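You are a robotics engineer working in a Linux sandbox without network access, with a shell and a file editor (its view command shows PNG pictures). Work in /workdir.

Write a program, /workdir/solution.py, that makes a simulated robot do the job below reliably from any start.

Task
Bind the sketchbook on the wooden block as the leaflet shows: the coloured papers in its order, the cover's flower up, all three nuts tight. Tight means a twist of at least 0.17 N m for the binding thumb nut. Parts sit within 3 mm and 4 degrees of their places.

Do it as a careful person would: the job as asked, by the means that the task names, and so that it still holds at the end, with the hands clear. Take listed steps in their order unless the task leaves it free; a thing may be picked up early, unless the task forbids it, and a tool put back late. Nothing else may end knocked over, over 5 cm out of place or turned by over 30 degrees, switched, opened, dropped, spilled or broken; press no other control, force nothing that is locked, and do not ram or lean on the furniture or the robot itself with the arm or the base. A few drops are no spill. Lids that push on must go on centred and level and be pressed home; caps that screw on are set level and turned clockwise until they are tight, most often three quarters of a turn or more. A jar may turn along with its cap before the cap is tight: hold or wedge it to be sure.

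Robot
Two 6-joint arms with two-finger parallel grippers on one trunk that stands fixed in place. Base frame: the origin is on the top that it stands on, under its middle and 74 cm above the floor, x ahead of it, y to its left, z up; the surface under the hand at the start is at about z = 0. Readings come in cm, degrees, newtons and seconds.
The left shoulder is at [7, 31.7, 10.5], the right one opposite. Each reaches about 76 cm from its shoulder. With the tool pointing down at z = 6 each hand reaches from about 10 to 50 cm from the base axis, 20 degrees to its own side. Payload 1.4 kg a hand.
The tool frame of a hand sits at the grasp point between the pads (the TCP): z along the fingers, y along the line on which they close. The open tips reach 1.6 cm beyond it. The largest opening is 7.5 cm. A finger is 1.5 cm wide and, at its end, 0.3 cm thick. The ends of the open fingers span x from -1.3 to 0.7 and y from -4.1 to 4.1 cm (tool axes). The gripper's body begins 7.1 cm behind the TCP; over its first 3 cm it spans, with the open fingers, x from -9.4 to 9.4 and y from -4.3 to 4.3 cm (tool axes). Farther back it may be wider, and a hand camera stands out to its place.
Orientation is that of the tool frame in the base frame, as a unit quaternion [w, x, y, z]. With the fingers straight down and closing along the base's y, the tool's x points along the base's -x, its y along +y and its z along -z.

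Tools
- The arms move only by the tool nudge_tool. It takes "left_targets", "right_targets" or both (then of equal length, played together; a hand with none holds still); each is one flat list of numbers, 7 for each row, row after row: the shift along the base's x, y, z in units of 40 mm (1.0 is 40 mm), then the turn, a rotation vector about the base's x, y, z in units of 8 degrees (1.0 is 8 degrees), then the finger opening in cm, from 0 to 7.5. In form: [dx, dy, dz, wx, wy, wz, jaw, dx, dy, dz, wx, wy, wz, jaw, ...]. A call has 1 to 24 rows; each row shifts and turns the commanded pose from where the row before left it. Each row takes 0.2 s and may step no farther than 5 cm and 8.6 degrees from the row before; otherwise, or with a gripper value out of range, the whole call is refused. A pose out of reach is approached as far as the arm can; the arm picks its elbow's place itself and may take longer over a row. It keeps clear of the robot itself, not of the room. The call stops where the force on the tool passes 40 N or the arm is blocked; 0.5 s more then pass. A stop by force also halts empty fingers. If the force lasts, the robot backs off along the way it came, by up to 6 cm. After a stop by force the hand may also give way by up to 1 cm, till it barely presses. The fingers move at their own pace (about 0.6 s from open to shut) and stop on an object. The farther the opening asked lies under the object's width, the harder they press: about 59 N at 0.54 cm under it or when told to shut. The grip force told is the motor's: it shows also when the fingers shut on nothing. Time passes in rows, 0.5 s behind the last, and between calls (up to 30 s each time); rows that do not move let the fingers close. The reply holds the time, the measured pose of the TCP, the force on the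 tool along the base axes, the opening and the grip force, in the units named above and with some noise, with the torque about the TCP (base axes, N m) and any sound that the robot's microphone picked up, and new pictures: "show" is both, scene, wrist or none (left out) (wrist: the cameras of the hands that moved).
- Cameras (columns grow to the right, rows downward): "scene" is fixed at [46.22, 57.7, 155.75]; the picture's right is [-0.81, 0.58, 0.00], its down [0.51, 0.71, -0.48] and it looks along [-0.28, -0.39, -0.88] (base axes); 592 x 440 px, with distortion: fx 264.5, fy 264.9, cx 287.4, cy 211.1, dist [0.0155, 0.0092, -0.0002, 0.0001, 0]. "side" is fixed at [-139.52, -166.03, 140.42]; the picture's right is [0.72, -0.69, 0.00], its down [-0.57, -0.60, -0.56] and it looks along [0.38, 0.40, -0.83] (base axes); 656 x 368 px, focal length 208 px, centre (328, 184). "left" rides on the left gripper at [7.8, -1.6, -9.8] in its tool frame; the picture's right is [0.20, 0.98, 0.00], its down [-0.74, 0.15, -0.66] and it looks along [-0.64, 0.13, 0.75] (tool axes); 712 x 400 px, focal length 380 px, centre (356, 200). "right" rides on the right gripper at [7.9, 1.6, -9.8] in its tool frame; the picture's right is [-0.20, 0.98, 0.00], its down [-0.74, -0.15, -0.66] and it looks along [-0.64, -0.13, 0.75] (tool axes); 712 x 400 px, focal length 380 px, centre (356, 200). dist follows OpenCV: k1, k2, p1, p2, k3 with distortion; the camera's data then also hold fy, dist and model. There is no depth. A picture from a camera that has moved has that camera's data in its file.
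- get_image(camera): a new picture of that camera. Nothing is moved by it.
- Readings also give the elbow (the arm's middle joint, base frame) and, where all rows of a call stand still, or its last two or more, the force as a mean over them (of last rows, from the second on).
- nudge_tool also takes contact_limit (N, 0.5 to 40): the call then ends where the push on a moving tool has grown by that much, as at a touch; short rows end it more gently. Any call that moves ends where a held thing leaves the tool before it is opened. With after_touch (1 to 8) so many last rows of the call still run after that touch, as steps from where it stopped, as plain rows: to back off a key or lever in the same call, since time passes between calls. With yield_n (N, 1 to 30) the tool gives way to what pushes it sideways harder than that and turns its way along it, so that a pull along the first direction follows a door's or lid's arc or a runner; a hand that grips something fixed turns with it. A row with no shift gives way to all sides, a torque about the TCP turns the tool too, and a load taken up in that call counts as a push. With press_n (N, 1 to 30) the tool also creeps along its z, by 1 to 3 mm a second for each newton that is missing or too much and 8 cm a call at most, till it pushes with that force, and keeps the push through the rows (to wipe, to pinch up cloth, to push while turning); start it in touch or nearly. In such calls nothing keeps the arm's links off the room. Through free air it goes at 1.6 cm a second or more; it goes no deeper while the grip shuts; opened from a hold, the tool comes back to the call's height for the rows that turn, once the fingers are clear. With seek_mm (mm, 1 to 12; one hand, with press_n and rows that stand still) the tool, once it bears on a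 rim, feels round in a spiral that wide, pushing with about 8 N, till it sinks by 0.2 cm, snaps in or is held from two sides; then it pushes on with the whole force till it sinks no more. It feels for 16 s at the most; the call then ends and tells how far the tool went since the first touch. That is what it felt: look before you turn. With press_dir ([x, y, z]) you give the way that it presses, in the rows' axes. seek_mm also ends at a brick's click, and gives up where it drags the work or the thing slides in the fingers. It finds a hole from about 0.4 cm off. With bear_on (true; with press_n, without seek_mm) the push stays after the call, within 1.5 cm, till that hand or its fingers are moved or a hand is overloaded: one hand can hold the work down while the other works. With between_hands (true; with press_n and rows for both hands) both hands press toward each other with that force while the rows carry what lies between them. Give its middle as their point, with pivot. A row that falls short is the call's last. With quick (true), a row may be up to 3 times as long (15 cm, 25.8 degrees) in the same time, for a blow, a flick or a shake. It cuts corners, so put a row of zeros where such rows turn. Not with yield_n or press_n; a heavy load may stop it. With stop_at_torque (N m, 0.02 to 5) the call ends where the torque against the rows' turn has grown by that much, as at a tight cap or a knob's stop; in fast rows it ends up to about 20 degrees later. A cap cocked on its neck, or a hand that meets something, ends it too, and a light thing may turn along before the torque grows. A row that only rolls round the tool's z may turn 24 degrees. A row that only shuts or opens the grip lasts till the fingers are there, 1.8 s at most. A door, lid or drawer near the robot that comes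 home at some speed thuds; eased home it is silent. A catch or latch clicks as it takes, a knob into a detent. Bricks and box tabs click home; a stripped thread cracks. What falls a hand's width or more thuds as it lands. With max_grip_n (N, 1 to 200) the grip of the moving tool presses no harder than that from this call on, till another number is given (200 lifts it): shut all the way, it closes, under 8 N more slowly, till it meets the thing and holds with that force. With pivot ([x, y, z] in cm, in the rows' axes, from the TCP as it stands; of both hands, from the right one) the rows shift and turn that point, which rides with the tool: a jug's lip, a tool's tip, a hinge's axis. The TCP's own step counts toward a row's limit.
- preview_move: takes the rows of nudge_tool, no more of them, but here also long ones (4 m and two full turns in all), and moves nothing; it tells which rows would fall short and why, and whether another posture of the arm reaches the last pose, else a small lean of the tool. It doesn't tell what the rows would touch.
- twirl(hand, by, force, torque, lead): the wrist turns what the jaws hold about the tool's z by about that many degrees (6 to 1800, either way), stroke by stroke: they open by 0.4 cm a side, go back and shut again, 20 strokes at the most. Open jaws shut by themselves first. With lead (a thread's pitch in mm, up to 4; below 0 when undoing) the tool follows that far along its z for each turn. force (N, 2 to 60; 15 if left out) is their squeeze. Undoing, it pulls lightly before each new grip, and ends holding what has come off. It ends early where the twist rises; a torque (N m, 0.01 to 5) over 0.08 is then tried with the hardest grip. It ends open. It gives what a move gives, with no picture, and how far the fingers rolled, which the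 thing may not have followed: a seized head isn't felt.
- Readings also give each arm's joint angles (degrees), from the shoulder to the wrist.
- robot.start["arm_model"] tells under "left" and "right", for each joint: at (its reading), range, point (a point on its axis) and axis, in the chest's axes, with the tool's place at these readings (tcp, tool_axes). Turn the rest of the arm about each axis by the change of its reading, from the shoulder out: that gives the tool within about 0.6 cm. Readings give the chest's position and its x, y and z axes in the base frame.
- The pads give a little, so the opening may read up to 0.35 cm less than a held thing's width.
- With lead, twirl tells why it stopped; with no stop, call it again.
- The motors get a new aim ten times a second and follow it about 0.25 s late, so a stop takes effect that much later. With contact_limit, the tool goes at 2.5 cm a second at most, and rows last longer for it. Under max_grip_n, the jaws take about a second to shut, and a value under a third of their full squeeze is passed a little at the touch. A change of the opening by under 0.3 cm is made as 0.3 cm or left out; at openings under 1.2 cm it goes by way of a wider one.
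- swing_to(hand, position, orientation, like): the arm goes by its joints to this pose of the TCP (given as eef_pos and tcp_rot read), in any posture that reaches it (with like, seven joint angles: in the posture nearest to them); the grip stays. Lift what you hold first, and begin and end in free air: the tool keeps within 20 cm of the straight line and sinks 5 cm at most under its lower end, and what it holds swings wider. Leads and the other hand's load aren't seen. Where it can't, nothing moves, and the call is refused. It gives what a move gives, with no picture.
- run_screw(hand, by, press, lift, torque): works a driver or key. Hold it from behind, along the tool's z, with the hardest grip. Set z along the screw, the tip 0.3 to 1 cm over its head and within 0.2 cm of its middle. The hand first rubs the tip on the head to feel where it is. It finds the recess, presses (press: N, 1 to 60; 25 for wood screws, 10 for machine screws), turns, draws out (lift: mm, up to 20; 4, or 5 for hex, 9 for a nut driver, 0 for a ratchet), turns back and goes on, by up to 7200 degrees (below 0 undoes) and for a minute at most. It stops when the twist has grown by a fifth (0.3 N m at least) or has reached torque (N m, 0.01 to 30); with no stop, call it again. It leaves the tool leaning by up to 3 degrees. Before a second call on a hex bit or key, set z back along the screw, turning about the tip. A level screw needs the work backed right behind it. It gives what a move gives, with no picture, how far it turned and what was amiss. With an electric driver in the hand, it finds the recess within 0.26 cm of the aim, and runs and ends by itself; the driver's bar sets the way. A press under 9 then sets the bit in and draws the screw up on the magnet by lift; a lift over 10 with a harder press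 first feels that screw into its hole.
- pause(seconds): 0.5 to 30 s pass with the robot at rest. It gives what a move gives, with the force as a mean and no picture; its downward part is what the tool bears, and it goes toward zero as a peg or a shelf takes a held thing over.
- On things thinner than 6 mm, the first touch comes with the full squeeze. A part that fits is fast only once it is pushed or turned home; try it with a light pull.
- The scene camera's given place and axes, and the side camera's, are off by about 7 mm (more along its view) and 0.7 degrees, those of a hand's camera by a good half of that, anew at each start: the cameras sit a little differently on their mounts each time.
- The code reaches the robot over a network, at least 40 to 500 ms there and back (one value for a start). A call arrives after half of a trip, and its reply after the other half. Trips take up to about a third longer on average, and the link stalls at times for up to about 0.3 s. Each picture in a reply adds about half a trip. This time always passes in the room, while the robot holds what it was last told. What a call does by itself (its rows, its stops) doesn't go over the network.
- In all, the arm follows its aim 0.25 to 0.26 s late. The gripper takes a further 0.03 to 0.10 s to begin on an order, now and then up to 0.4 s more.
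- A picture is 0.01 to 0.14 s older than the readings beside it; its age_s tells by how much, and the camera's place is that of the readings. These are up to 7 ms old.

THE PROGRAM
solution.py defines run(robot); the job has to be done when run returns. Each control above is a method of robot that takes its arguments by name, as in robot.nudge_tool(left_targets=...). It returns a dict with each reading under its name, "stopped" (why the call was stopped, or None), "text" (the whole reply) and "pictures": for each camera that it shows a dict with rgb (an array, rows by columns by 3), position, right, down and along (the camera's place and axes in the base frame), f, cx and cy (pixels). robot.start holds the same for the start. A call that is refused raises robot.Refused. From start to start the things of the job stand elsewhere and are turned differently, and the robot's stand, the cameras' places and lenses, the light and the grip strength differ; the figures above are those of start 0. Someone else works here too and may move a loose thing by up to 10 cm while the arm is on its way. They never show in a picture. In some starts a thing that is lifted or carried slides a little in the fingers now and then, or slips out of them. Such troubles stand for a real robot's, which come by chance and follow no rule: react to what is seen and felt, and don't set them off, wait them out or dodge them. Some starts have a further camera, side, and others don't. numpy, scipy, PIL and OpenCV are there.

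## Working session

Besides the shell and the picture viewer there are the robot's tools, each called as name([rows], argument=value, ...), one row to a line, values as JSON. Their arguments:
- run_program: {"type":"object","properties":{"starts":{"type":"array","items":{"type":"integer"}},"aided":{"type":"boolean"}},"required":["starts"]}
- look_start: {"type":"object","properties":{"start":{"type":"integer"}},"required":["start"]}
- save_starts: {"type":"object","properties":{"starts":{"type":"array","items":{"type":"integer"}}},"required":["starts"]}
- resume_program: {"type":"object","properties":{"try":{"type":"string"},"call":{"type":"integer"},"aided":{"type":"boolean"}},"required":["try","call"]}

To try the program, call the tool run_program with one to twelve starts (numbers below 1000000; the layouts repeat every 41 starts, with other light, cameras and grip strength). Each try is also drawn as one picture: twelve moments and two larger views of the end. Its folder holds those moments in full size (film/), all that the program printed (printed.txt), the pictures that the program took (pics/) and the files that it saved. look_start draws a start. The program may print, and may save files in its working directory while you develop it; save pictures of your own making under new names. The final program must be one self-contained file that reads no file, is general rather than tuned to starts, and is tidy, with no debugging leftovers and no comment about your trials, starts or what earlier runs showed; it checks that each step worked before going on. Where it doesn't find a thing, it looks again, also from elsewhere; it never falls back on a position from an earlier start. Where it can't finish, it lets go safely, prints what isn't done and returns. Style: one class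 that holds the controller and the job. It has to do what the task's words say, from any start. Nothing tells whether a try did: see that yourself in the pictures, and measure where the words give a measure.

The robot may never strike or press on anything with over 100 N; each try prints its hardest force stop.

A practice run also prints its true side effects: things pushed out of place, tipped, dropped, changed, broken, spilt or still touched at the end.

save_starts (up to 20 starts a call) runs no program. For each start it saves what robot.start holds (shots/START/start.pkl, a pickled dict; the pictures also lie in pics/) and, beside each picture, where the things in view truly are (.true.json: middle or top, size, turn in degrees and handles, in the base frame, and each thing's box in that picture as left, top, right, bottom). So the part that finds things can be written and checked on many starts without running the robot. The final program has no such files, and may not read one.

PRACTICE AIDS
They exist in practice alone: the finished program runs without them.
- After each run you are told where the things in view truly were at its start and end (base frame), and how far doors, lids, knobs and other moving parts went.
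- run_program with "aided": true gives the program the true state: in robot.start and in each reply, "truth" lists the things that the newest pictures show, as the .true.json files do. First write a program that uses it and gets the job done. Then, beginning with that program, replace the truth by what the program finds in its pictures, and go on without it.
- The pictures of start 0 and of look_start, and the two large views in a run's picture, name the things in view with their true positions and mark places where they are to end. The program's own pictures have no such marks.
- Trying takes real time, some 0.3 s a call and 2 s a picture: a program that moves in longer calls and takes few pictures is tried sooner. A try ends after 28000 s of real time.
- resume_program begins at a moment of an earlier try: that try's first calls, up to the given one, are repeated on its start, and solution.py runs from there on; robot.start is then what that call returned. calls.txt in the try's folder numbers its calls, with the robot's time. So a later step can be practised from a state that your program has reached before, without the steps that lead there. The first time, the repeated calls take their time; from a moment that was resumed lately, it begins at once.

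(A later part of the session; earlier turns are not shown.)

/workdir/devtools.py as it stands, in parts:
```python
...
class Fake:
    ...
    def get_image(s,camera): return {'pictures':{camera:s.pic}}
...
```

```bash
cd /workdir && cat devrun.py full_stub.py lg.py; ls runs/031_start133 runs/032_start133; sed -n 660,700p runs/031_start133/calls.txt | cut -c1-260
```

```text
import sys,pickle,time,os,traceback
from devtools import *
def gs(g): return '(%.1f %.1f a%.0f f%d)'%(g[0,3],g[1,3],np.degrees(np.arctan2(g[1,2],g[0,2])),g[2,1]<0)
class Abort(Exception): pass
class Proxy:
    cap=2800
    def __init__(s,robot,n=0):
        s.r=robot; s.start=robot.start; s.Refused=robot.Refused; s.n=n; s.truth={}; s.f=open('dev.log','w'); s.upd(robot.start); s.t=0
    def upd(s,r):
        if r.get('truth'): s.last=r['truth']
    def log(s,*a): print('%3d'%s.n,*a,file=s.f,flush=True)
    def __getattr__(s,k):
        fn=getattr(s.r,k)
        def call(**kw):
            try: r=fn(**kw)
            except Exception as e: s.log('REFUSED',k,e); raise
            s.n+=k!='preview_move'; s.upd(r); s.t=r.get('t',s.t)
            extra=[l for l in r.get('text','').split('\n') if l and not l.startswith(('t:','left_','right_','chest','head','stops so far','stopped in','left joints allow','right joints allow'))] if k not in('get_image','preview_move') else []
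            if r.get('stopped') or extra: s.log('  !!',k,r.get('stopped'),extra)
            if s.t>getattr(s,'cap',2300): raise Abort('time')
            return r
        return call
class Dev(Binder):
    def log(s,*a): s.robot.log(*a)
    def tr(s,name):
        key={'bar':'post bar','strip':'spine strip','block':'binding block'}.get(name,'binding thumb nut' if 'nut' in name else name+' block' if 'paper' in name else name)
        return [t for t in getattr(s.robot,'last',[]) if t['name']==key]
    def B(s):
        if not hasattr(s,'_B'): t=s.tr('block')[0]['centre']; s._B=np.array([t[0],t[1],0])
        return s._B
    def trs(s,name):
        try: return ' truth '+' '.join('%s y%.0f t%.0f'%(np.array(t['centre'])-s.B(),t['yaw'],t['tilt']) for t in s.tr(name)) if s.tr(name) else ''
        except Exception: return ''
    def snap(s,hand):
        v=super().snap(hand); v.n=s.robot.n; s.keep(v); return v
    def keep(s,v):
        os.makedirs('views',exist_ok=True)
        pickle.dump(dict(view={k:x for k,x in vars(v).items() if k not in('image','distances','rgb','free')},poses={n:s.pose_of(n) for n in list(s.poses)+[h[0] for h in s.held.values()]},model=s.model[v.hand],truth=getattr(s.robot,'last',None),free=np.packbits(v.free)),open('views/%04d.pkl'%v.n,'wb'))
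    def locate(s,v):
        c=v.camera; f=super().locate(v); s.log('locate',v.hand,'%.2f %d'%(f.share,f.matched),'' if v.located else 'NO',f6(gap(c,v.camera))); s.keep(v); return f
    def sight(s,views,name,doubt,shape=None,expected=None,**kw):
        if getattr(s,'quiet',0): return super().sight(views,name,doubt,shape,expected,**kw)
        e=s.pose_of(name) if expected is None else expected; f=super().sight(views,name,doubt,shape,expected,**kw); v=views[-1]
        s.log('sight',name,'%.2f %d'%(f.share,f.matched),'at',f6(gap(np.eye(4),f.pose)),'d',f6(gap(e,f.pose))+s.trs(name)); s.keep(v)
        os.makedirs('ov',exist_ok=True); im=overlay(v,shape or s.shapes[name],f.pose,s.scene([name]),s=2,step=.3); cv2.imwrite('ov/%04d_%s.jpg'%(v.n,name.replace(' ','_')),im); return f
    def detect(s,names,views):
        s.quiet=1; t=time.process_time(); super().detect(names,views); s.quiet=0
        s.log('detect',len(views),'%.0fs'%(time.process_time()-t),[(n,f6(gap(np.eye(4),s.poses[n])) if n in s.poses else None) for n in names],s.trs(names[0]))
    def detect_sheet(s,name,views):
        s.quiet=1; t=time.process_time(); super().detect_sheet(name,views); s.quiet=0
        s.log('detect',name,len(views),'%.0fs'%(time.process_time()-t),f6(gap(np.eye(4),s.poses[name])) if name in s.poses else None,s.trs(name))
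    def choose_pinch(s,name):
        r=super().choose_pinch(name); s.log('PINCH',*((r[0],gs(r[1]),'pitch %.0f'%(norm(gap(r[1],r[2])[3:])/DEG)) if r else [None])); return r
    def plan_pass(s,name,giver):
        r=super().plan_pass(name,giver); s.log('PASS',giver,gs(inverse(s.held[giver][1])),'to',gs(r[1]),'at',f6(gap(np.eye(4),r[0]))); return r
    def meets_itself(s,j,o):
        r=super().meets_itself(j,o); r and s.log('MEETS',j[0].round()); return r
    def shove(s,n):
        t=time.process_time(); s.log('SHOVE',n); r=super().shove(n); s.log('SHOVED',r,'%.0fs'%(time.process_time()-t)); return r
    def follow_board(s,*a):
        r=super().follow_board(*a); r and s.log('BOARD MOVED'); return r
    def attempt(s,step):
        def logged():
            try: return step()
            except s.Failed as e:
                s.log('TROUBLE',e); s.nt=getattr(s,'nt',0)+1
                if s.nt>9: raise Abort('troubles')
                raise
        super().attempt(logged); s.mark(getattr(step,'args',[getattr(step,'__name__','')])[0])
    def through(s,h,P,*a,**k):
        r=super().through(h,P,*a,**k); s.log(' through',h,len(P),'err',f6(gap(P[-1],s.tool(h))),s.stat(h),'g',s.state[h+'_gripper_force']); return r
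    def stat(s,h): return 'F%s T%s w%.2f'%(np.round(s.state[h+'_contact_force'],0),np.array(s.state[h+'_ft_torque']),s.state[h+'_width'])
    def line(s,h,pose,*a,**k):
        s.inl=1; r=super().line(h,pose,*a,**k); s.inl=0; s.log(' line',h,pose[:3,3],'err',f6(gap(pose,s.tool(h))),s.stat(h),'room %.0f'%joint_room(s.joints(h))); return r
    def step(s,h,c,*a,**k):
        t=s.tool(h); r=super().step(h,c,*a,**k)
        if not getattr(s,'inl',0): s.log(' step',h,f6(c),'went',f6(gap(t,s.tool(h))),s.stat(h))
        return r
    def route(s,h,g,*a,**k):
        t=time.time(); r=super().route(h,g,*a,**k); s.log(' route',h,len(r)-2,'vias to',g.round(),'%.1fs'%(time.time()-t)); return r
    def jaws(s,h,o,**k):
        r=super().jaws(h,o,**k); s.log(' jaws',h,o,s.stat(h),'g',s.state[h+'_gripper_force']); return r
    def mark(s,tag):
        s.log('MARK',tag,'t',s.robot.t)
        pickle.dump({k:v for k,v in vars(s).items() if k!='robot'},open('state_%d.pkl'%s.robot.n,'wb'))
    @classmethod
    def resume(c,robot,run,n):
        s=c.__new__(c); s.__dict__.update(pickle.load(open('/workdir/runs/%s/state_%d.pkl'%(run,n),'rb'))); s.robot=Proxy(robot,n)
        for k,x in (('misses',Counter()),('under_sheet',False),('tumbled',set())): s.__dict__.setdefault(k,x)
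        if 'left_eef_pos' in robot.start: s.state=robot.start
        return s
def which(robot):
    """the 019 run with this layout"""
    import json
    for r in (82,83,84,85,87,88,89,90,91,92,93):
        if json.load(open('/workdir/runs/019_start%d/pics/000_left.json'%r))['position']==[round(float(x),2) for x in robot.start['pictures']['left']['position']]: return r
def after_survey(cls,robot):
    r=which(robot); s=cls.resume(robot,'019_start%d'%r,39); s.robot.n=0; s.start=r
    s.state=robot.start; s.opening={h:WIDEST for h in FOOT}
    with suppress(s.Short): s.lift(LEFT,4,pace=1.5)
    with suppress(s.Short): s.step(RIGHT,np.array([-2.0,0,3.0,0,0,0]))
    s.swing(LEFT,PARKED[LEFT]); s.swing(RIGHT,PARKED[RIGHT]); s.robot.get_image(camera='scene'); s.B()
    return s
import sys; sys.path.insert(0,'/workdir')
from devrun import *
def run(robot):
    s=Dev(Proxy(robot))
    try: s.work()
    except Exception: traceback.print_exc(limit=-3,file=sys.stdout)
import sys,re
run,a,b=sys.argv[1],int(sys.argv[2]),int(sys.argv[3]); w=int(sys.argv[4]) if len(sys.argv)>4 else 230
for l in open('runs/%s/dev.log'%run):
    try: n=int(l[:4].split()[0])
    except Exception: continue
    l=re.sub(r'''["'](left|right) joints allow[^]]*\]["']''','',l.rstrip())
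    if a<=n<=b and not l.endswith('None []'): print(re.sub(r'  +',' ',l)[:w])
runs/031_start133:
calls.txt
film
film.png
pics
printed.txt
solution.py

runs/032_start133:
calls.txt
film
film.png
pics
printed.txt
solution.py
660 896.5 s nudge_tool
661 896.6 s get_image
662 897.6 s nudge_tool
663 897.7 s get_image
664 898.0 s get_image
665 899.2 s nudge_tool
666 899.3 s get_image
667 900.3 s nudge_tool
668 900.4 s get_image
669 902.2 s nudge_tool
670 902.2 s get_image
671 905.6 s nudge_tool
672 907.7 s nudge_tool
673 907.7 s get_image
674 909.0 s nudge_tool
675 913.1 s nudge_tool
676 914.1 s nudge_tool
677 915.1 s nudge_tool
678 917.1 s nudge_tool
679 918.2 s nudge_tool
680 919.8 s nudge_tool
681 921.0 s nudge_tool
682 924.8 s nudge_tool
683 926.4 s nudge_tool
684 929.1 s nudge_tool
685 930.0 s nudge_tool
686 930.8 s nudge_tool
687 933.2 s nudge_tool
688 934.4 s nudge_tool
689 936.0 s nudge_tool
690 937.1 s nudge_tool
691 941.1 s nudge_tool
692 941.8 s nudge_tool
693 943.4 s nudge_tool
694 946.1 s nudge_tool
695 946.9 s nudge_tool
696 949.2 s nudge_tool
697 950.4 s nudge_tool
698 952.0 s nudge_tool
699 953.1 s nudge_tool
700 956.5 s nudge_tool
```

```bash
cd /workdir && cat q7.py; cat runs/032_start133/printed.txt | head -40; cat runs/032_start133/solution.py; cat runs/031_start133/printed.txt | head -20
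```

```text
from devtools import *
import json,sys
run='031_start133'
def pic(n):
    f=glob.glob('runs/%s/pics/%03d_*.png'%(run,n))[0]; d=json.load(open(f[:-3]+'json')); d['rgb']=cv2.imread(f)[:,:,::-1].copy(); return d
st={'left_width':7.49,'right_width':1,'right_eef_pos':[43.84,-22.39,30.59],'right_tcp_rot':[0.39,0.552,0.602,0.424]}
class S(Binder):
    def follow_board(s,v,fixed,front,share):
        r=super().follow_board(v,fixed,front,share); print('  follow',share,r); return r
s=S(Fake(st))
def look(n,w):
    st['left_width']=w; s.robot.pic=pic(n); v=s.snap(LEFT)
    if len(s.mounts[LEFT])<4 and w>7: s.sight_fingers(v)
    c=v.camera; f=s.locate(v); print(n,'%.2f %d'%(f.share,f.matched),v.located,f6(gap(c,v.camera))); return v
V=[look(n,7.49) for n in (4,6,9,11,14,16,19,21,23,26,28,31)]
s.sort_sheets(V); s.detect(NUTS,V); s.model[RIGHT][:2]=s.model[LEFT][:2]-[0,60]
s.poses['bar']=SEAT
look(90,2.6); look(203,7.49)
for n in ORDER: del s.poses[n]
s.poses['stack']=shift(-2.1,0,(BLOCK_TOP+STACK_TOP)/2); s.shapes['stack']=sheet_shape(STACK_TOP-BLOCK_TOP)
look(654,7.49); look(660,3.8); s.poses['strip']=shift(2.7,0,9.75); look(688,7.49); look(695,4)
for n in (707,710,712,714,715,717,719,721): look(n,2.25)
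pickle.dump({k:v for k,v in vars(s).items() if k!='robot'},open('q7.pkl','wb'))
s.poses['nut 1']=shift(2.7,0,10.83)
v=look(724,3.4)
f=s.sight([v],'nut 1',spread(0.15,(2,2,0.01)),tries=1500,step=0.12); print(f.share,f.matched,f6(gap(np.eye(4),f.pose)))
im=overlay(v,s.scene(['nut 1']),s=2); im=overlay(v,NUT,f.pose,s.scene(['nut 1']),s=2,step=.12,im=im); cv2.imwrite('m.png',im)
s.poses['nut 1']=f.pose
t=s.trim[LEFT]@s.true_links(s.model[LEFT],v.joints)[6]
print('tool 724',f6(gap(s.on_nut('nut 1',-60),t)),v.joints, heading(t@inverse(NUT_GRASP)))
st['left_eef_pos']=[45.72, 39.61, 12.02]; st['left_tcp_rot']=[0.161, -0.639, 0.748, 0.081]
print('tool 675',f6(gap(s.on_nut('nut 1',80),s.tool(LEFT))),s.joints(LEFT),s.hand_yaw())
for y in range(-60,81,20): j=s.solve(LEFT,s.on_nut('nut 1',y)); print(y,j,joint_room(j),link_frames(j)[6][:3,3]+FOOT[LEFT])
print(s.model[LEFT])
t: 913.1
left_eef_pos: [45.72, 39.61, 12.02]
left_tcp_rot: [0.161, -0.639, 0.748, 0.081]
left_contact_force: [0.2, 4.2, -0.3]
left_ft_torque: [-0.01, -0.02, -0.14]
left_width: 3.36
left_gripper_force: 0.0
left_joint angles: [-12.3, 22.6, 0.0, 77.9, 67.2, 106.8, 66.9]
left_elbow: [17.89, 32.59, 34.91]
right_eef_pos: [43.84, -22.39, 30.59]
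right_tcp_rot: [0.39, 0.552, 0.602, 0.424]
right_contact_force: [0.6, -0.2, -0.5]
right_ft_torque: [-0.04, 0.02, -0.01]
right_width: 0.99
right_gripper_force: 0.2
right_joint angles: [4.8, -25.0, 0.0, 119.1, 15.5, 89.9, 89.9]
right_elbow: [-3.13, -30.81, 34.4]
left joints allow a turn about the tool's z of: [190.0, -50.0]
chest position: [-0.03, -0.0, 10.49]
chest axes: [[1.0, 0.0, 0.0], [0.0, 1.0, 0.0], [0.0, 0.0, 1.0]]
head pan, tilt: [40.3, 52.7]
[('post bar', [43.2, 38.9, 8.1], 11), ('binding thumb nut', [26.8, 63.3, 1.5], 0), ('binding thumb nut', [20.6, 31.9, 1.5], 0), ('binding thumb nut', [42.7, 38.9, 10.9], 10)]
def run(robot):
    print(robot.start['text'][:900])
    r=robot.get_image(camera='left')
    print([(t['name'],t['centre'],t['tilt']) for t in r['truth'] if 'nut' in t['name'] or 'bar' in t['name']])
Trouble: the yellow paper did not slip into its place.
Trouble: the fingers missed the nut 1.
Trouble: the fingers missed the nut 1.
Trouble: the fingers missed the nut 1.
Trouble: the fingers missed the nut 1.
Trouble: the fingers missed the nut 1.
Trouble: the fingers missed the nut 1.
Trouble: the fingers missed the nut 1.
Trouble: the fingers missed the nut 1.
Stopped, as the fingers missed the nut 1. Not done: running down nut 1, nut 2, running down nut 2, nut 3, running down nut 3, tightening nut 1, tightening nut 2, tightening nut 3.
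```

```bash
cd /workdir && sed -n 1,330p src/e_job.py
```

```text
    # What the hands hold.

    def hold_at(self, hand, goal):
        """The TCP's pose that puts what the hand holds at the goal."""
        return goal @ inverse(self.held[hand][1])

    def note_held(self, hand, pose):
        self.held[hand] = (self.held[hand][0], inverse(self.tool(hand)) @ pose)

    def take(self, hand, name):
        self.held[hand] = (name, inverse(self.tool(hand)) @ self.pose_of(name))
        self.held_width[hand] = self.state[hand + "_width"]
        self.poses.pop(name, None)

    def let_go(self, hand, opening, lands=None):
        name = self.held[hand][0]
        self.poses[name] = self.pose_of(name) if lands is None else lands
        del self.held[hand]
        self.jaws(hand, opening)

    def lose(self, hand):
        name = self.held[hand][0]
        self.last_seen[name] = self.pose_of(name)
        del self.held[hand]
        return self.Failed("the %s slipped out of the %s hand" % (name, hand))

    def forget(self, name):
        self.last_seen[name] = self.poses.pop(name)

    # Getting to know the table.

    def survey_left(self):
        """Finds the board and the loose parts, and calibrates the left arm on the board."""
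        with suppress(self.Short):
            self.lift(LEFT, 4, pace=1.5)
        views = []
        for posture in SURVEY[LEFT]:
            self.swing(LEFT, posture)
            views.append(self.look(LEFT))
        if len(self.sightings[LEFT]) < 4:
            raise self.Failed("the left camera did not find the board")
        self.sort_sheets([view for view in views if view.located])
        self.detect(["bar"], views)
        self.detect(NUTS, views)
        self.park(LEFT)
        self.prior[RIGHT][:2] = carry(motion(self.model[LEFT][:6]), np.subtract(FOOT[RIGHT], FOOT[LEFT]))[:2]
        self.prior[RIGHT][5] = self.model[LEFT][5]
        self.doubt[RIGHT][:2] = 2.5
        self.model[RIGHT] = self.prior[RIGHT].copy()
        self.covariance[RIGHT] = np.diag(self.doubt[RIGHT] ** 2)

    def survey_right(self):
        """Calibrates the right arm on the board."""
        with suppress(self.Short):
            self.step(RIGHT, np.array([-2.0, 0, 3.0, 0, 0, 0]))
        for posture in SURVEY[RIGHT]:
            self.swing(RIGHT, posture)
            self.look(RIGHT)
        self.park(RIGHT)
        if len(self.sightings[RIGHT]) < 3:
            raise self.Failed("the right camera did not find the board")

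    def sort_sheets(self, views):
        """Tells by their colours which cover or paper stands in which slot."""
        scene, tints = self.scene(), []
        for name, slot in self.slots.items():
            points = carry(slot, np.vstack([sheet_points(1) + [0, 0, side * thickness(name) / 2] for side in (-1, 1)]))
            colours = np.vstack([lookup(view.image, project(view, points))[
                in_sight(view, points) & ~hidden(scene, view.camera[:3, 3], points)] for view in views])
            if len(colours) < 30:
                raise self.Failed("the racks were not seen well enough")
            tints.append(tint(colours))
        thick = [[thickness(name)] for name in ORDER]
        misfit = cdist(list(TINTS.values()), tints - np.mean(tints, 0)) + 99 * cdist(thick, thick)
        self.slots = {name: self.slots[ORDER[k]] for name, k in zip(ORDER, linear_sum_assignment(misfit)[1])}
        self.poses.update(self.slots)

    def candidates(self, name, shape, views, ways, spots):
        """The resting poses that best match the edges in the views, well apart from each other."""
        scene, found = self.scene([name]), []
        spots = spots[distances(scene[1:], spots + [0, 0, 1]) > 0.5]
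        visible = [in_sight(view, spots + [0, 0, 1]) for view in views]
        for view, seen in zip(views, visible):
            seen[seen] = ~hidden(scene[1:], view.camera[:3, 3], spots[seen] + [0, 0, 1])
        for way in ways:
            points, directions = outline(shape, carry(inverse(way), [0.0, 0, 40]), 1.5)
            poses = np.tile(way, (len(spots), 1, 1))
            poses[:, :3, 3] += spots
            total = np.zeros(len(spots))
            for view, seen in zip(views, visible):
                score = edge_score(view, poses[seen], points, directions, 4 if name in NUTS else 8)
                total[seen] += np.maximum(score / len(points) - 0.15, 0)
            found += [(total[k], poses[k]) for k in np.argsort(-total)[:300] if total[k] > 0]
        return apart([pose for _, pose in sorted(found, key=lambda option: -option[0])], 8)

    def detect(self, names, views):
        """Searches the views for parts of one kind and notes where they are."""
        name, views, fits = names[0], [view for view in views if view.located], []
        if name in NUTS:
            shape, doubt, search, share, points = NUT_FROM_AFAR, spread((0.2, 0.2, 0.1), (8, 8, 0.01)), {}, 0.85, 20
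        else:
            shape, doubt, search = self.shapes[name], spread(0.5, (5, 5, 3)), {"tries": 1000, "step": 0.5}
            share, points = 0.75, 60
        fresh = [unexplained(view, self.scene()) for view in views]
        for ways, spots in resting_ways(name):
            for pose in self.candidates(name, shape, fresh, ways, spots):
                near = [view for view in views if in_sight(view, pose[None, :3, 3])[0]]
                fit = near and self.sight(near, name, doubt, shape, pose, **search)
                if (fit and fit.share > share and fit.matched > points * min(len(views), 3)
                        and (name not in NUTS or min(slant(view, fit.pose) for view in near) < 78)):
                    fits.append(fit)
            if fits and name not in NUTS:
                break
        for fit in sorted(fits, key=lambda fit: -fit.share):
            missing = [name for name in names if name not in self.poses]
            known = [self.poses[name][:3, 3] for name in NUTS if name in self.poses]
            if missing and (name not in NUTS or all(norm(fit.pose[:3, 3] - other) > 1.5 for other in known)):
                level = name in NUTS and fit.pose[2, 2] > np.cos(12 * DEG)
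                self.poses[missing[0]] = shift(*fit.pose[:3, 3]) if level else fit.pose

    def detect_sheet(self, name, views):
        """Searches the views for a sheet that has left its slot and may lean on other things in any way."""
        views, scene = [view for view in views if view.located], self.scene()
        poses = search_anywhere([unexplained(view, scene) for view in views], sheet_shape(0),
                                fallen_sheets(self.last_seen[name][:3, 3], self.random))
        fits = [self.sight(views, name, spread(0.8, 6), expected=pose, tries=2000, step=0.5) for pose in poses]
        fits.append(self.sight(views, name, spread((0.5, 2, 0.1), (0.3, 1.5, 3)), expected=self.slots[name],
                               tries=2000, step=0.5))
        fits = [fit for fit in fits if fit.share > 0.8 and fit.matched > 100
                and (distances(scene, carry(fit.pose, sheet_points(1))) < 0).mean() < 0.25]
        if fits:
            self.poses[name] = max(fits, key=lambda fit: fit.share * fit.matched).pose
            self.tumbled.add(name)

    def outlooks(self, place):
        """Postures from which the left camera sees a place from a few sides."""
        tilts, spins = self.random.uniform(-DEG, DEG, (2, 800, 1)) * [[[0, 0, 0, 32, 0, 0]], [[0, 0, 0, 0, 0, 180]]]
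        cameras = (shift(*place) @ motion(self.random.permutation(spins)) @ motion(tilts) @ motion(spins)
                   @ DOWN @ shift(0, 0, -36) @ turn(x=-13))
        joints, chosen = self.solve(LEFT, cameras @ inverse(MOUNT[LEFT])), []
        for k in np.flatnonzero(supple(joints) & (joint_room(joints) > 10)):
            if (len(chosen) < 3 and all(norm(cameras[k, :3, 3] - cameras[other, :3, 3]) > 12 for other in chosen)
                    and self.clearance(LEFT, joints[k:k + 1]) > 4):
                chosen.append(k)
        return list(joints[chosen])

    def find(self, name):
        """Looks for a part from several sides of where it was last, and then all round."""
        def remoteness(posture):
            local = carry(inverse(self.true_camera(LEFT, self.model[LEFT], np.array(posture, float))), place)
            return norm(local[:2] * [1, 1.8]) / max(local[2], 1)

        views, detect = [], partial(self.detect_sheet, name) if name in ORDER else partial(self.detect, [name])
        guess = self.random.uniform((-22, -32), (4, 40))
        place = np.r_[self.last_seen[name][:2, 3] if name in self.last_seen else guess, 3]
        self.jaws(LEFT, WIDEST)
        self.park(RIGHT)
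        self.trim[LEFT] = np.eye(4)
        for posture in self.outlooks(place) + sorted(SURVEY[LEFT], key=remoteness):
            if self.clearance(LEFT, np.array([posture], float)) > 1:
                with suppress(self.Failed):
                    self.swing(LEFT, posture)
                views.append(self.look(LEFT))
                if len(views) in ((4, 6, 9) if name in ORDER else (2, 3, 5, 9)):
                    detect(views)
                if name in self.poses:
                    return
        detect(views)
        if name not in self.poses:
            raise self.Failed("the %s was not found" % name)

    # Picking things up from above with the left hand.

    def roomiest(self, options, opening, goals=lambda choice: [], without=(), extra=(), shut=None, wanted=0.55):
        """Of (cost, TCP pose, choice) options, the choice that the left hand can come down on with most room."""
        best, chosen, things = -99, None, self.scene(without) + list(extra)
        within_reach = joint_room(self.solve(LEFT, np.reshape([tool for _, tool, _ in options], (-1, 4, 4)))) > 2
        for cost, tool, choice in sorted(compress(options, within_reach), key=lambda option: option[0]):
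            if -cost < best:
                break
            tools = [tool, shift(0, 0, 0.5) @ tool, tool @ shift(0, 0, -2.5), tool @ shift(0, 0, -APPROACH),
                     shift(0, 0, 4) @ tool]
            joints = self.solve(LEFT, tools + goals(choice))
            room = joint_room(joints).min()
            if room > 2:
                free = self.clearance(LEFT, joints[:5], opening, without=without, extra=extra)
                if shut and free.min() > -0.2:
                    free = np.append(free, self.clearance(LEFT, joints[5:6], shut, without=without) - 0.1)
                between = carry(tool, [(0, -1, 0.8), (0, 1, 0.8), (1, 0, 0.8)])
                blind = np.mean([hidden(things, (pose @ MOUNT[LEFT])[:3, 3], between) for pose in tools[2:4]])
                score = (min(room - 8, 0) / 4 + min(room - 40, 0) / 100 + 4 * min(free[1:].min() - wanted, 0)
                         - 4 * blind - cost)
                if free.min() > -0.08 and score > best and not self.meets_itself(joints[[3, 2, 1, 4]], opening):
                    best, chosen = score, choice
        return chosen

    def vary(self, name):
        """A random cost that grows with the misses, so that another grasp is tried."""
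        return self.random.uniform(0, self.misses[name])

    def choose_grasp(self, name, grasps, goals=(), without=(), extra=()):
        """The part's pose, turned in its symmetry, and a grasp that can both fetch it and put it at the goals."""
        poses = [self.poses[name] @ turn(z=yaw) for yaw in LOOSE[name].turns]
        options = [(cost + self.vary(name), pose @ grasp, (pose, grasp)) for cost, grasp in grasps for pose in poses]
        options = [option for option in options if abs(option[1][2, 1]) < 0.3 or name not in NUTS]
        return self.roomiest(options, LOOSE[name].opening, lambda choice: [goal @ choice[1] for goal in goals],
                             without=(name, *without), extra=extra, wanted=0.55 + self.misses[name] / 4)

    def still_there(self, name):
        """Looks at a part that is about to be grasped, unless something hides it."""
        view = self.look(LEFT)
        if len(seen_edges(view, self.shapes[name], self.poses[name], self.scene([name]), 0.2)[0]) < 30:
            return True
        doubt = spread((0.3, 0.3, 0.1), (0.3, 0.3, 0.01) if name in NUTS else (1, 1, 2))
        fit = self.sight([view], name, doubt, tries=1500, step=0.2)
        if fit.share < 0.6 or fit.matched < 15:
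            return False
        if name in NUTS:
            # A nut's distance is poorly seen, but it cannot lie deeper than what bears it.
            sunk = NUT_HEIGHT / 2 - 0.05 - distances(GROUND, fit.pose[None, :3, 3])[0]
            ray = view.camera[:3, 3] - fit.pose[:3, 3]
            fit.pose[:3, 3] += max(sunk, 0) * ray / ray[2]
        self.poses[name] = fit.pose
        return True

    def grasp(self, name, grasp):
        """Takes a part where it lies; looks twice on the way, as it may have been moved."""
        part = LOOSE[name]
        self.misses[name] += 1
        self.jaws(LEFT, part.opening)
        self.travel(LEFT, self.poses[name] @ grasp @ shift(0, 0, -APPROACH))
        for back in (2.2, 0):
            if not self.still_there(name):
                break
            self.line(LEFT, self.poses[name] @ grasp @ shift(0, 0, -back), pace=0.8, within=0.07 + back / 20,
                      contact_limit=12)
        else:
            if part.width - 0.45 < self.jaws(LEFT, 0, max_grip_n=part.force) < part.width + 0.3:
                self.misses[name] = 0
                self.take(LEFT, name)
                self.lift(LEFT, 4)
                return True
            self.jaws(LEFT, part.opening)
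        self.forget(name)
        self.back_off(LEFT, 3)
        return False

    def fetch(self, name, goals=()):
        """Takes a part so that it can be put at the goals; one that lies awkwardly is first moved."""
        for _ in range(6):
            if LEFT in self.held:
                return
            if name not in self.poses:
                self.find(name)
            choice = self.choose_grasp(name, LOOSE[name].fitting, goals)
            if choice and choice[0][2, 2] > 0.96:
                self.poses[name] = choice[0]
                self.grasp(name, choice[1])
            elif not self.set_aside(name):
                self.forget(name)
                raise self.Failed("there is no way to grasp the " + name)
        if LEFT not in self.held:
            raise self.Failed("the %s could not be picked up" % name)

    def set_aside(self, name):
        """Moves a part to a free place on the board, where it stands upright; tells whether there was a way to."""
        choice = self.choose_grasp(name, LOOSE[name].moving)
        if choice is None:
            return name in NUTS and self.shove(name)
        self.poses[name] = choice[0]
        if self.grasp(name, choice[1]):
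            self.put_down()
        return True

    def shove(self, name):
        """Pushes a nut that cannot be grasped to where there is more room; tells whether there was a way to."""
        place, options, foot = self.poses[name][:3, 3], [], motion(self.model[LEFT][:6])
        things = self.scene([name]) + placed(foot, ARM_BASE) + KEEP_OUT[1:]
        for yaw, far in product(range(0, 360, 15), (5, 9)):
            ways = np.linspace(0, far, 4)[:, None] * np.r_[-turn(z=yaw)[:3, 0], 0, 0, 0]
            path = place + ways[:, :3]
            free = distances(things, path + [0, 0, 0.9])
            if free.min() > min(free[0], NUT_RADIUS) - 0.1 and path[-1, 1] < 40:
                room = min(distances(things[1:], path[-1:] + [0, 0, 3])[0], norm(path[-1, :2] - foot[:2, 3]) - 9)
                for side, lean in product((0, -12, 12, -24, 24, -32, 32, -38, 38), (0, 15)):
                    fork = turn(z=yaw) @ shift(2.3, 0, -0.2) @ turn(x=side) @ pinch(0, lean)
                    joints = self.solve(LEFT, motion(ways) @ shift(*place) @ fork)
                    if (joint_room(joints).min() > 3
                            and self.clearance(LEFT, joints, FORK_OPENING, without=[name]).min() > 0):
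                        options.append((max(6 - room, 0) + abs(side) / 60 + self.vary(name), shift(*place) @ fork,
                                        (fork, motion(ways[-1]))))
        choice = options and self.roomiest(options, FORK_OPENING, without=[name])
        if not choice:
            return False
        fork, way = choice
        self.misses[name] += 1
        self.jaws(LEFT, FORK_OPENING)
        self.travel(LEFT, shift(*place) @ fork @ shift(0, 0, -APPROACH))
        if self.still_there(name):
            start = shift(*self.poses[name][:3, 3]) @ fork
            self.line(LEFT, start, pace=0.8, contact_limit=10)
            self.line(LEFT, way @ start, pace=0.5, corrections=0, contact_limit=10)
            self.back_off(LEFT, 4)
            self.poses[name] = way @ self.poses[name]
        self.forget(name)
        return True

    def put_down(self):
        name, in_hand = self.held[LEFT]
        part, things, options = LOOSE[name], self.scene([name, "board"]) + board_shape()[1:], []
        room = distances(things, np.array([(x, y, 2) for x, y in SPARE_PLACES]))
        for k in np.argsort(-room)[:4]:
            for lean in part.leans:
                height = part.under * np.cos(lean * DEG) + part.half * abs(np.sin(lean * DEG)) + BOARD_TOP + 0.1
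                for yaw in range(-180, 180, 20):
                    level = shift(*SPARE_PLACES[k], 0) @ turn(z=yaw)
                    goal = shift(0, 0, height) @ level @ turn(y=lean)
                    tool = goal @ inverse(in_hand)
                    cost = abs(lean) / 10 + 5 * (1 + tool[2, 2]) + max(10 - room[k], 0) / 2
                    options.append((cost, tool, (goal, shift(0, 0, BOARD_TOP + part.under) @ level)))
        choice = self.roomiest(options, part.opening, without=[name])
        if choice is None:
            raise self.Failed("there is no free place for the " + name)
        self.travel(LEFT, self.hold_at(LEFT, shift(0, 0, 3) @ choice[0]), pace=2.5)
        self.note_held(LEFT, self.watch_held(0.2, 3))
        self.line(LEFT, self.hold_at(LEFT, shift(0, 0, 0.5) @ choice[0]), pace=0.6)
        self.lift(LEFT, -0.55, pace=0.2)
        self.let_go(LEFT, part.opening, choice[1])
        self.back_off(LEFT, 4)
```

```bash
cd /workdir && python3 q7.py 2>&1 | tail -16; sed -n 330,440p src/e_job.py
```

```text
717 0.81 463 True [-0.02 -0.03 -0.01 | 0.04 0.08 -0.24]
719 0.81 462 True [-0.02 0.07 0.03 | -0.03 -0.06 0.06]
721 0.81 452 True [0.03 -0.01 0.05 | -0.06 0.03 -0.01]
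724 0.86 438 True [-0.13 0.08 -0.10 | 0.15 -0.06 0.20]
0.9576271186440678 113 [2.74 -0.04 10.79 | -0.40 0.22 0.00]
tool 724 [0.15 -0.16 0.07 | -1.65 -0.17 0.90] [ 13.46  25.13  73.7   76.84 -13.9   70.92] -59.09785002907828
tool 675 [1.82 1.04 0.05 | 4.22 -5.37 -0.73] [ 12.28  22.56  77.92  67.22  16.87 -66.9 ] 79.26620879836932
-60 [ 13.02  24.68  74.5   76.42 -12.29  71.51] 11.583477564572448 [43.56 39.24 11.93]
-40 [ 12.99  23.2   76.75  71.24 -10.07  51.14] 16.763347436652992 [43.5  39.13 11.93]
-20 [12.94 22.11 78.44 67.31 -6.5  31.15] 20.6927073216048 [43.47 39.   11.94]
0 [12.88 21.51 79.4  65.08 -2.03 11.5 ] 22.921162322867573 [43.49 38.86 11.94]
20 [12.81 21.43 79.53 64.78  2.8  -7.99] 23.223345097439477 [43.55 38.74 11.94]
40 [ 12.75  21.87  78.82  66.43   7.43 -27.57] 21.569797119673296 [43.64 38.64 11.93]
60 [ 12.69  22.82  77.33  69.88  11.33 -47.46] 18.121441814903406 [43.75 38.58 11.93]
80 [ 12.65  24.2   75.23  74.74  14.   -67.74] 13.257212903098832 [43.87 38.56 11.92]
[-34.81  -8.88  10.53   0.    -0.02   0.     0.     0.35   0.31   0.09  -0.99   1.23   0.     0.04   0.04   0.46   0.68   0.25   0.05   0.15   0.77   0.    -0.     0.  ]
        self.back_off(LEFT, 4)
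        doubt = spread((0.6, 0.6, 0.05), (1, 1, 0.01 if name in NUTS else 4))
        fit = self.sight([self.look(LEFT)], name, doubt, tries=3000)
        self.poses[name] = fit.pose
        if fit.share < 0.6:
            self.forget(name)

    def align(self, hand, goal, watch, within, lever=PITCH, rounds=6):
        """Brings what the hand holds to the goal; watch gives the pose at which it is seen."""
        for attempt in range(rounds + 1):
            pose = watch()
            self.note_held(hand, pose)
            rest = gap(pose, goal)
            off = np.abs(rest[:2]).max() + lever * abs(rest[5])
            if off < within and abs(rest[2]) < 0.15 or attempt == rounds or norm(rest[:2]) > 3:
                break
            way = self.way_to(hand, self.hold_at(hand, goal))
            self.step(hand, way * (1 if norm(rest[:3]) > 0.3 else 0.7), pace=0.6)
        if off > 0.6:
            raise self.Failed("the %s could not be lined up" % self.held[hand][0])

    def slip_in(self, hand, goal, watch, points, below):
        """Lowers a part until these points of it are below a height.

        A sheet that stays on the posts' tips is rubbed round on them; a stiff part is raised and aimed anew."""
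        self.line(hand, self.hold_at(hand, goal), pace=0.2, corrections=0)
        for radius in (0.2, 0.35, 0.2, 0):
            pose = watch()
            self.note_held(hand, pose)
            if carry(pose, points)[:, 2].max() < below:
                return
            aside = gap(pose, goal) * [1, 1, 0, 0, 0, 1]
            if radius and self.held[hand][0] in ORDER:
                angles = np.linspace(0, 2 * np.pi, 11)
                circle = np.vstack([(0, 0), radius * np.c_[np.cos(angles), np.sin(angles)], (0, 0)])
                self.step(hand, aside)
                self.play(hand, [np.r_[change, 0, 0, 0, 0] for change in np.diff(circle, axis=0)])
            elif radius:
                self.step(hand, aside + [0, 0, 0.9, 0, 0, 0], pace=0.4)
                self.lift(hand, -0.9, pace=0.2)
        raise self.Failed("the %s did not slip into its place" % self.held[hand][0])

    def sight_widely(self, view, name, doubt, wide, least, shape=None, step=0.2):
        """A part's pose; it is sought more widely where it is not plainly seen at the expected place."""
        fit = self.sight([view], name, doubt, shape, tries=2000, step=step)
        if fit.share < 0.7:
            pinched = [inverse(in_hand)[:3, 3] for held, in_hand in self.held.values() if held == name]
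            wider = self.sight([view], name, wide, shape, tries=10000, step=step, pivot=sum(pinched, np.zeros(3)))
            fit = wider if wider.share > fit.share + 0.12 else fit
        if fit.share < least:
            raise self.Failed("the %s is not seen where it should be" % name)
        return fit.pose

    def watch_held(self, along, about_):
        """Where the left camera sees the part in the left hand; it may have slid in the fingers."""
        name = self.held[LEFT][0]
        turns = np.array([1, 1, 0.01 if name in NUTS else 1])
        return self.sight_widely(self.look(LEFT), name, spread(along, about_ * turns), spread(0.4, 8 * turns), 0.45)

    def watch_posts(self):
        """Looks down on the block and notes where the posts' tips are."""
        self.travel(LEFT, WATCH @ inverse(MOUNT[LEFT]), pace=2.5 if LEFT in self.held else 3.5)
        if LEFT not in self.held:
            self.jaws(LEFT, WIDEST)
        view = self.look(LEFT)
        self.poses["bar"] = SEAT
        self.poses["bar"] = self.sight_widely(view, "bar", spread((0.12, 0.12, 0.01), (0.01, 0.01, 0.5)),
                                              spread((0.6, 0.15, 0.01), (0.01, 0.01, 1)), 0.4, TIPS, 0.06)
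        return view

    # The post bar.

    def seat_bar(self):
        self.fetch("bar", [SEAT, shift(0, 0, 3) @ SEAT])
        self.travel(LEFT, self.hold_at(LEFT, shift(0, 0, 3) @ SEAT), pace=2.5)
        self.align(LEFT, shift(0, 0, 1.5) @ SEAT, partial(self.watch_held, 0.3, 2), 0.15)
        closely = partial(self.watch_held, 0.1, 0.5)
        self.align(LEFT, shift(0, 0, 0.65) @ SEAT, closely, 0.06)
        self.slip_in(LEFT, shift(0, 0, -0.25) @ SEAT, closely, [(0, -PITCH, 0), (0, PITCH, 0)], SEAT[2, 3] + 0.22)
        self.let_go(LEFT, LOOSE["bar"].opening, SEAT)
        self.back_off(LEFT, 4)
        fit = self.sight([self.look(LEFT)], "bar", spread(0.2, 2), tries=1500)
        self.poses["bar"] = fit.pose
        rest = gap(SEAT, fit.pose)
        if fit.share < 0.55:
            self.forget("bar")
        if fit.share < 0.55 or norm(rest[:2]) > 0.3 or rest[2] > 0.2 or norm(rest[3:]) > 3 * DEG:
            raise self.Failed("the bar does not sit in its groove")

    def clear_nuts(self):
        """Moves the nuts that the finished stack would put out of reach."""
        for name in NUTS * 3:
            if name in self.poses and not self.choose_grasp(name, LOOSE[name].fitting, without=ORDER, extra=FINISHED):
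                self.set_aside(name)
                if name not in self.poses:
                    self.find(name)

    # The covers and papers.

    def draw_sheet(self, name):
        """The left hand takes a sheet: by its inner top corner in the rack, or where it can if it has fallen."""
        if name not in self.poses:
            self.find(name)
        opening = self.pinch_fallen(name) if name in self.tumbled else self.pinch_racked(name)
        if thickness(name) / 3 < self.jaws(LEFT, 0, max_grip_n=200) < 1:
            self.take(LEFT, name)
            way = self.way_up(self.pose_of(name))
            if self.through(LEFT, way, pace=1.2, contact_limit=9 + 3 * self.misses[name]):
                return
            self.line(LEFT, way[0], corrections=0, contact_limit=9)
            self.let_go(LEFT, opening)
```

```bash
cd /workdir && cat runs/031_start133/pics/724_left.json; echo; cat runs/031_start133/pics/721_left.json; echo; ls runs/031_start133/pics | tail -8; cat > solution.py <<'E'
def run(robot):
    print(robot.start['text'][:1400])
    r=robot.get_image(camera='left')
    print([(t['name'],t['centre'],t['tilt']) for t in r['truth'] if 'nut' in t['name'] or 'bar' in t['name']])
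E
```

```text
{"position": [37.02, 46.78, 19.5], "right": [0.7271, 0.6841, -0.0575], "down": [0.4251, -0.3827, 0.8203], "along": [0.5392, -0.6208, -0.5691], "f": 380.3, "cx": 356.0, "cy": 200.0, "age_s": 0.032}
{"position": [37.0, 31.02, 19.27], "right": [-0.7898, 0.611, -0.0543], "down": [0.3002, 0.4621, 0.8345], "along": [0.535, 0.6428, -0.5483], "f": 380.3, "cx": 356.0, "cy": 200.0, "age_s": 0.031}
717_left.json
717_left.png
719_left.json
719_left.png
721_left.json
721_left.png
724_left.json
724_left.png
```

resume_program(try="031_start133", call=677, aided=true)

```text
start 133: the program ran to its end; ended at 915 s after 1 calls; force stops 0; side effects: spine strip is still touched; binding nut is still touched; picture: runs/033_start133/film.png
truly, at the start (base frame, cm): post bar middle [27.1, 47.3, 3.5], turned -8.0 degrees; back cover middle [37.8, 13.5, 6.8], turned 90.0 degrees; white paper block middle [41.8, 64.5, 6.8], turned 90.0 degrees; yellow paper block middle [45.8, 13.5, 6.8], turned 90.0 degrees; pink paper block middle [45.8, 64.5, 6.8], turned 90.0 degrees; blue paper block middle [33.8, 13.5, 6.8], turned 90.0 degrees; green paper block middle [37.8, 64.5, 6.8], turned 90.0 degrees; brown paper block middle [41.8, 13.5, 6.8], turned 90.0 degrees; front cover middle [33.8, 64.5, 6.8], turned 90.0 degrees; spine strip middle [25.5, 12.0, 2.2], turned -90.0 degrees; binding thumb nut middle [26.8, 63.3, 1.5], turned -127.0 degrees; binding thumb nut middle [20.6, 31.9, 1.5], turned -171.0 degrees; binding thumb nut middle [25.8, 30.5, 1.5], turned 33.0 degrees; yellow t-shirt middle [43.7, -16.0, 2.2], its own corners (two of the hem, then the upper outer ends) [[38.7, -18.3, 0.3], [44.1, -15.4, 0.2], [46.9, -22.2, 0.1],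 [39.3, -4.5, 0.1]], the middle of its top edge [48.2, -12.5, 0.2], 22% lying open; bookbinding board middle [35.0, 39.0, 2.0], turned -90.0 degrees; binding block middle [41.0, 39.0, 3.4], turned -90.0 degrees
truly, at the end (base frame, cm): back cover middle [38.7, 38.8, 6.1], turned 90.0 degrees; white paper block middle [38.7, 38.9, 6.5], turned -90.0 degrees; yellow paper block middle [38.5, 38.8, 7.0], turned 90.0 degrees; pink paper block middle [38.4, 38.9, 7.5], turned -90.0 degrees; blue paper block middle [38.3, 38.9, 8.0], turned 90.0 degrees; green paper block middle [38.2, 38.8, 8.5], turned -90.0 degrees; brown paper block middle [38.1, 38.8, 9.0], turned 90.0 degrees; front cover middle [38.0, 38.8, 9.3], turned -90.0 degrees; spine strip middle [42.7, 38.8, 9.9], turned 90.0 degrees; binding thumb nut middle [26.8, 63.3, 1.5], turned -128.0 degrees; binding thumb nut middle [20.6, 31.9, 1.5], turned -171.0 degrees; binding thumb nut middle [42.5, 38.9, 10.8], turned 47.0 degrees; binding block middle [40.9, 38.9, 3.4], turned -90.0 degrees; bookbinding board middle [35.0, 39.0, 2.0], turned -90.0 degrees; bookbinding leaflet middle [61.7, 41.0, 13.3], turned -91.0 degrees; yellow t-shirt middle [43.7, -16.0, 2.2], its own corners (two of the hem, then the upper outer ends) [[38.7, -18.3, 0.3], [44.1, -15.4, 0.2], [46.9, -22.2, 0.1], [39.3, -4.5, 0.1]], the middle of its top edge [48.2, -12.5, 0.2], 22% lying open
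t: 915.1
left_eef_pos: [45.39, 39.31, 11.89]
left_tcp_rot: [0.133, -0.647, 0.747, 0.075]
left_contact_force: [5.9, 7.5, 3.6]
left_ft_torque: [0.06, -0.04, -0.19]
left_width: 3.29
left_gripper_force: 0.0
left_joint angles: [-12.9, 24.2, 0.0, 75.6, 70.5, 104.7, 67.7]
left_elbow: [18.49, 32.89, 34.61]
right_eef_pos: [43.84, -22.39, 30.59]
right_tcp_rot: [0.39, 0.552, 0.602, 0.424]
right_contact_force: [0.6, -0.2, -0.5]
right_ft_torque: [-0.04, 0.02, -0.01]
right_width: 0.99
right_gripper_force: 0.2
right_joint angles: [4.8, -25.0, 0.0, 119.1, 15.5, 89.9, 89.9]
right_elbow: [-3.13, -30.81, 34.4]
left joints allow a turn about the tool's z of: [190.0, -50.0]
chest position: [-0.03, -0.0, 10.49]
chest axes: [[1.0, 0.0, 0.0001], [0.0, 1.0, 0.0001], [-0.0001, -0.0001, 1.0]]
head pan, tilt: [40.3, 52.7]
[('binding thumb nut', [26.8, 63.3, 1.5], 0), ('binding thumb nut', [20.6, 31.9, 1.5], 0), ('binding thumb nut', [42.5, 38.9, 10.8], 12)]
```

```bash
cd /workdir && ls runs/033_start133/pics runs/032_start133/pics; python3 - <<'E'
import cv2,glob,numpy as np
a=cv2.imread('runs/031_start133/pics/721_left.png'); b=cv2.imread('runs/031_start133/pics/724_left.png')
c=cv2.imread(sorted(glob.glob('runs/032_start133/pics/*left.png'))[-1]); d=cv2.imread(sorted(glob.glob('runs/033_start133/pics/*left.png'))[-1])
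cv2.imwrite('m.png',np.vstack([np.hstack([a,b]),np.hstack([c,d])]))
E
```

```text
runs/032_start133/pics:
729_left.json
729_left.png

runs/033_start133/pics:
731_left.json
731_left.png
```

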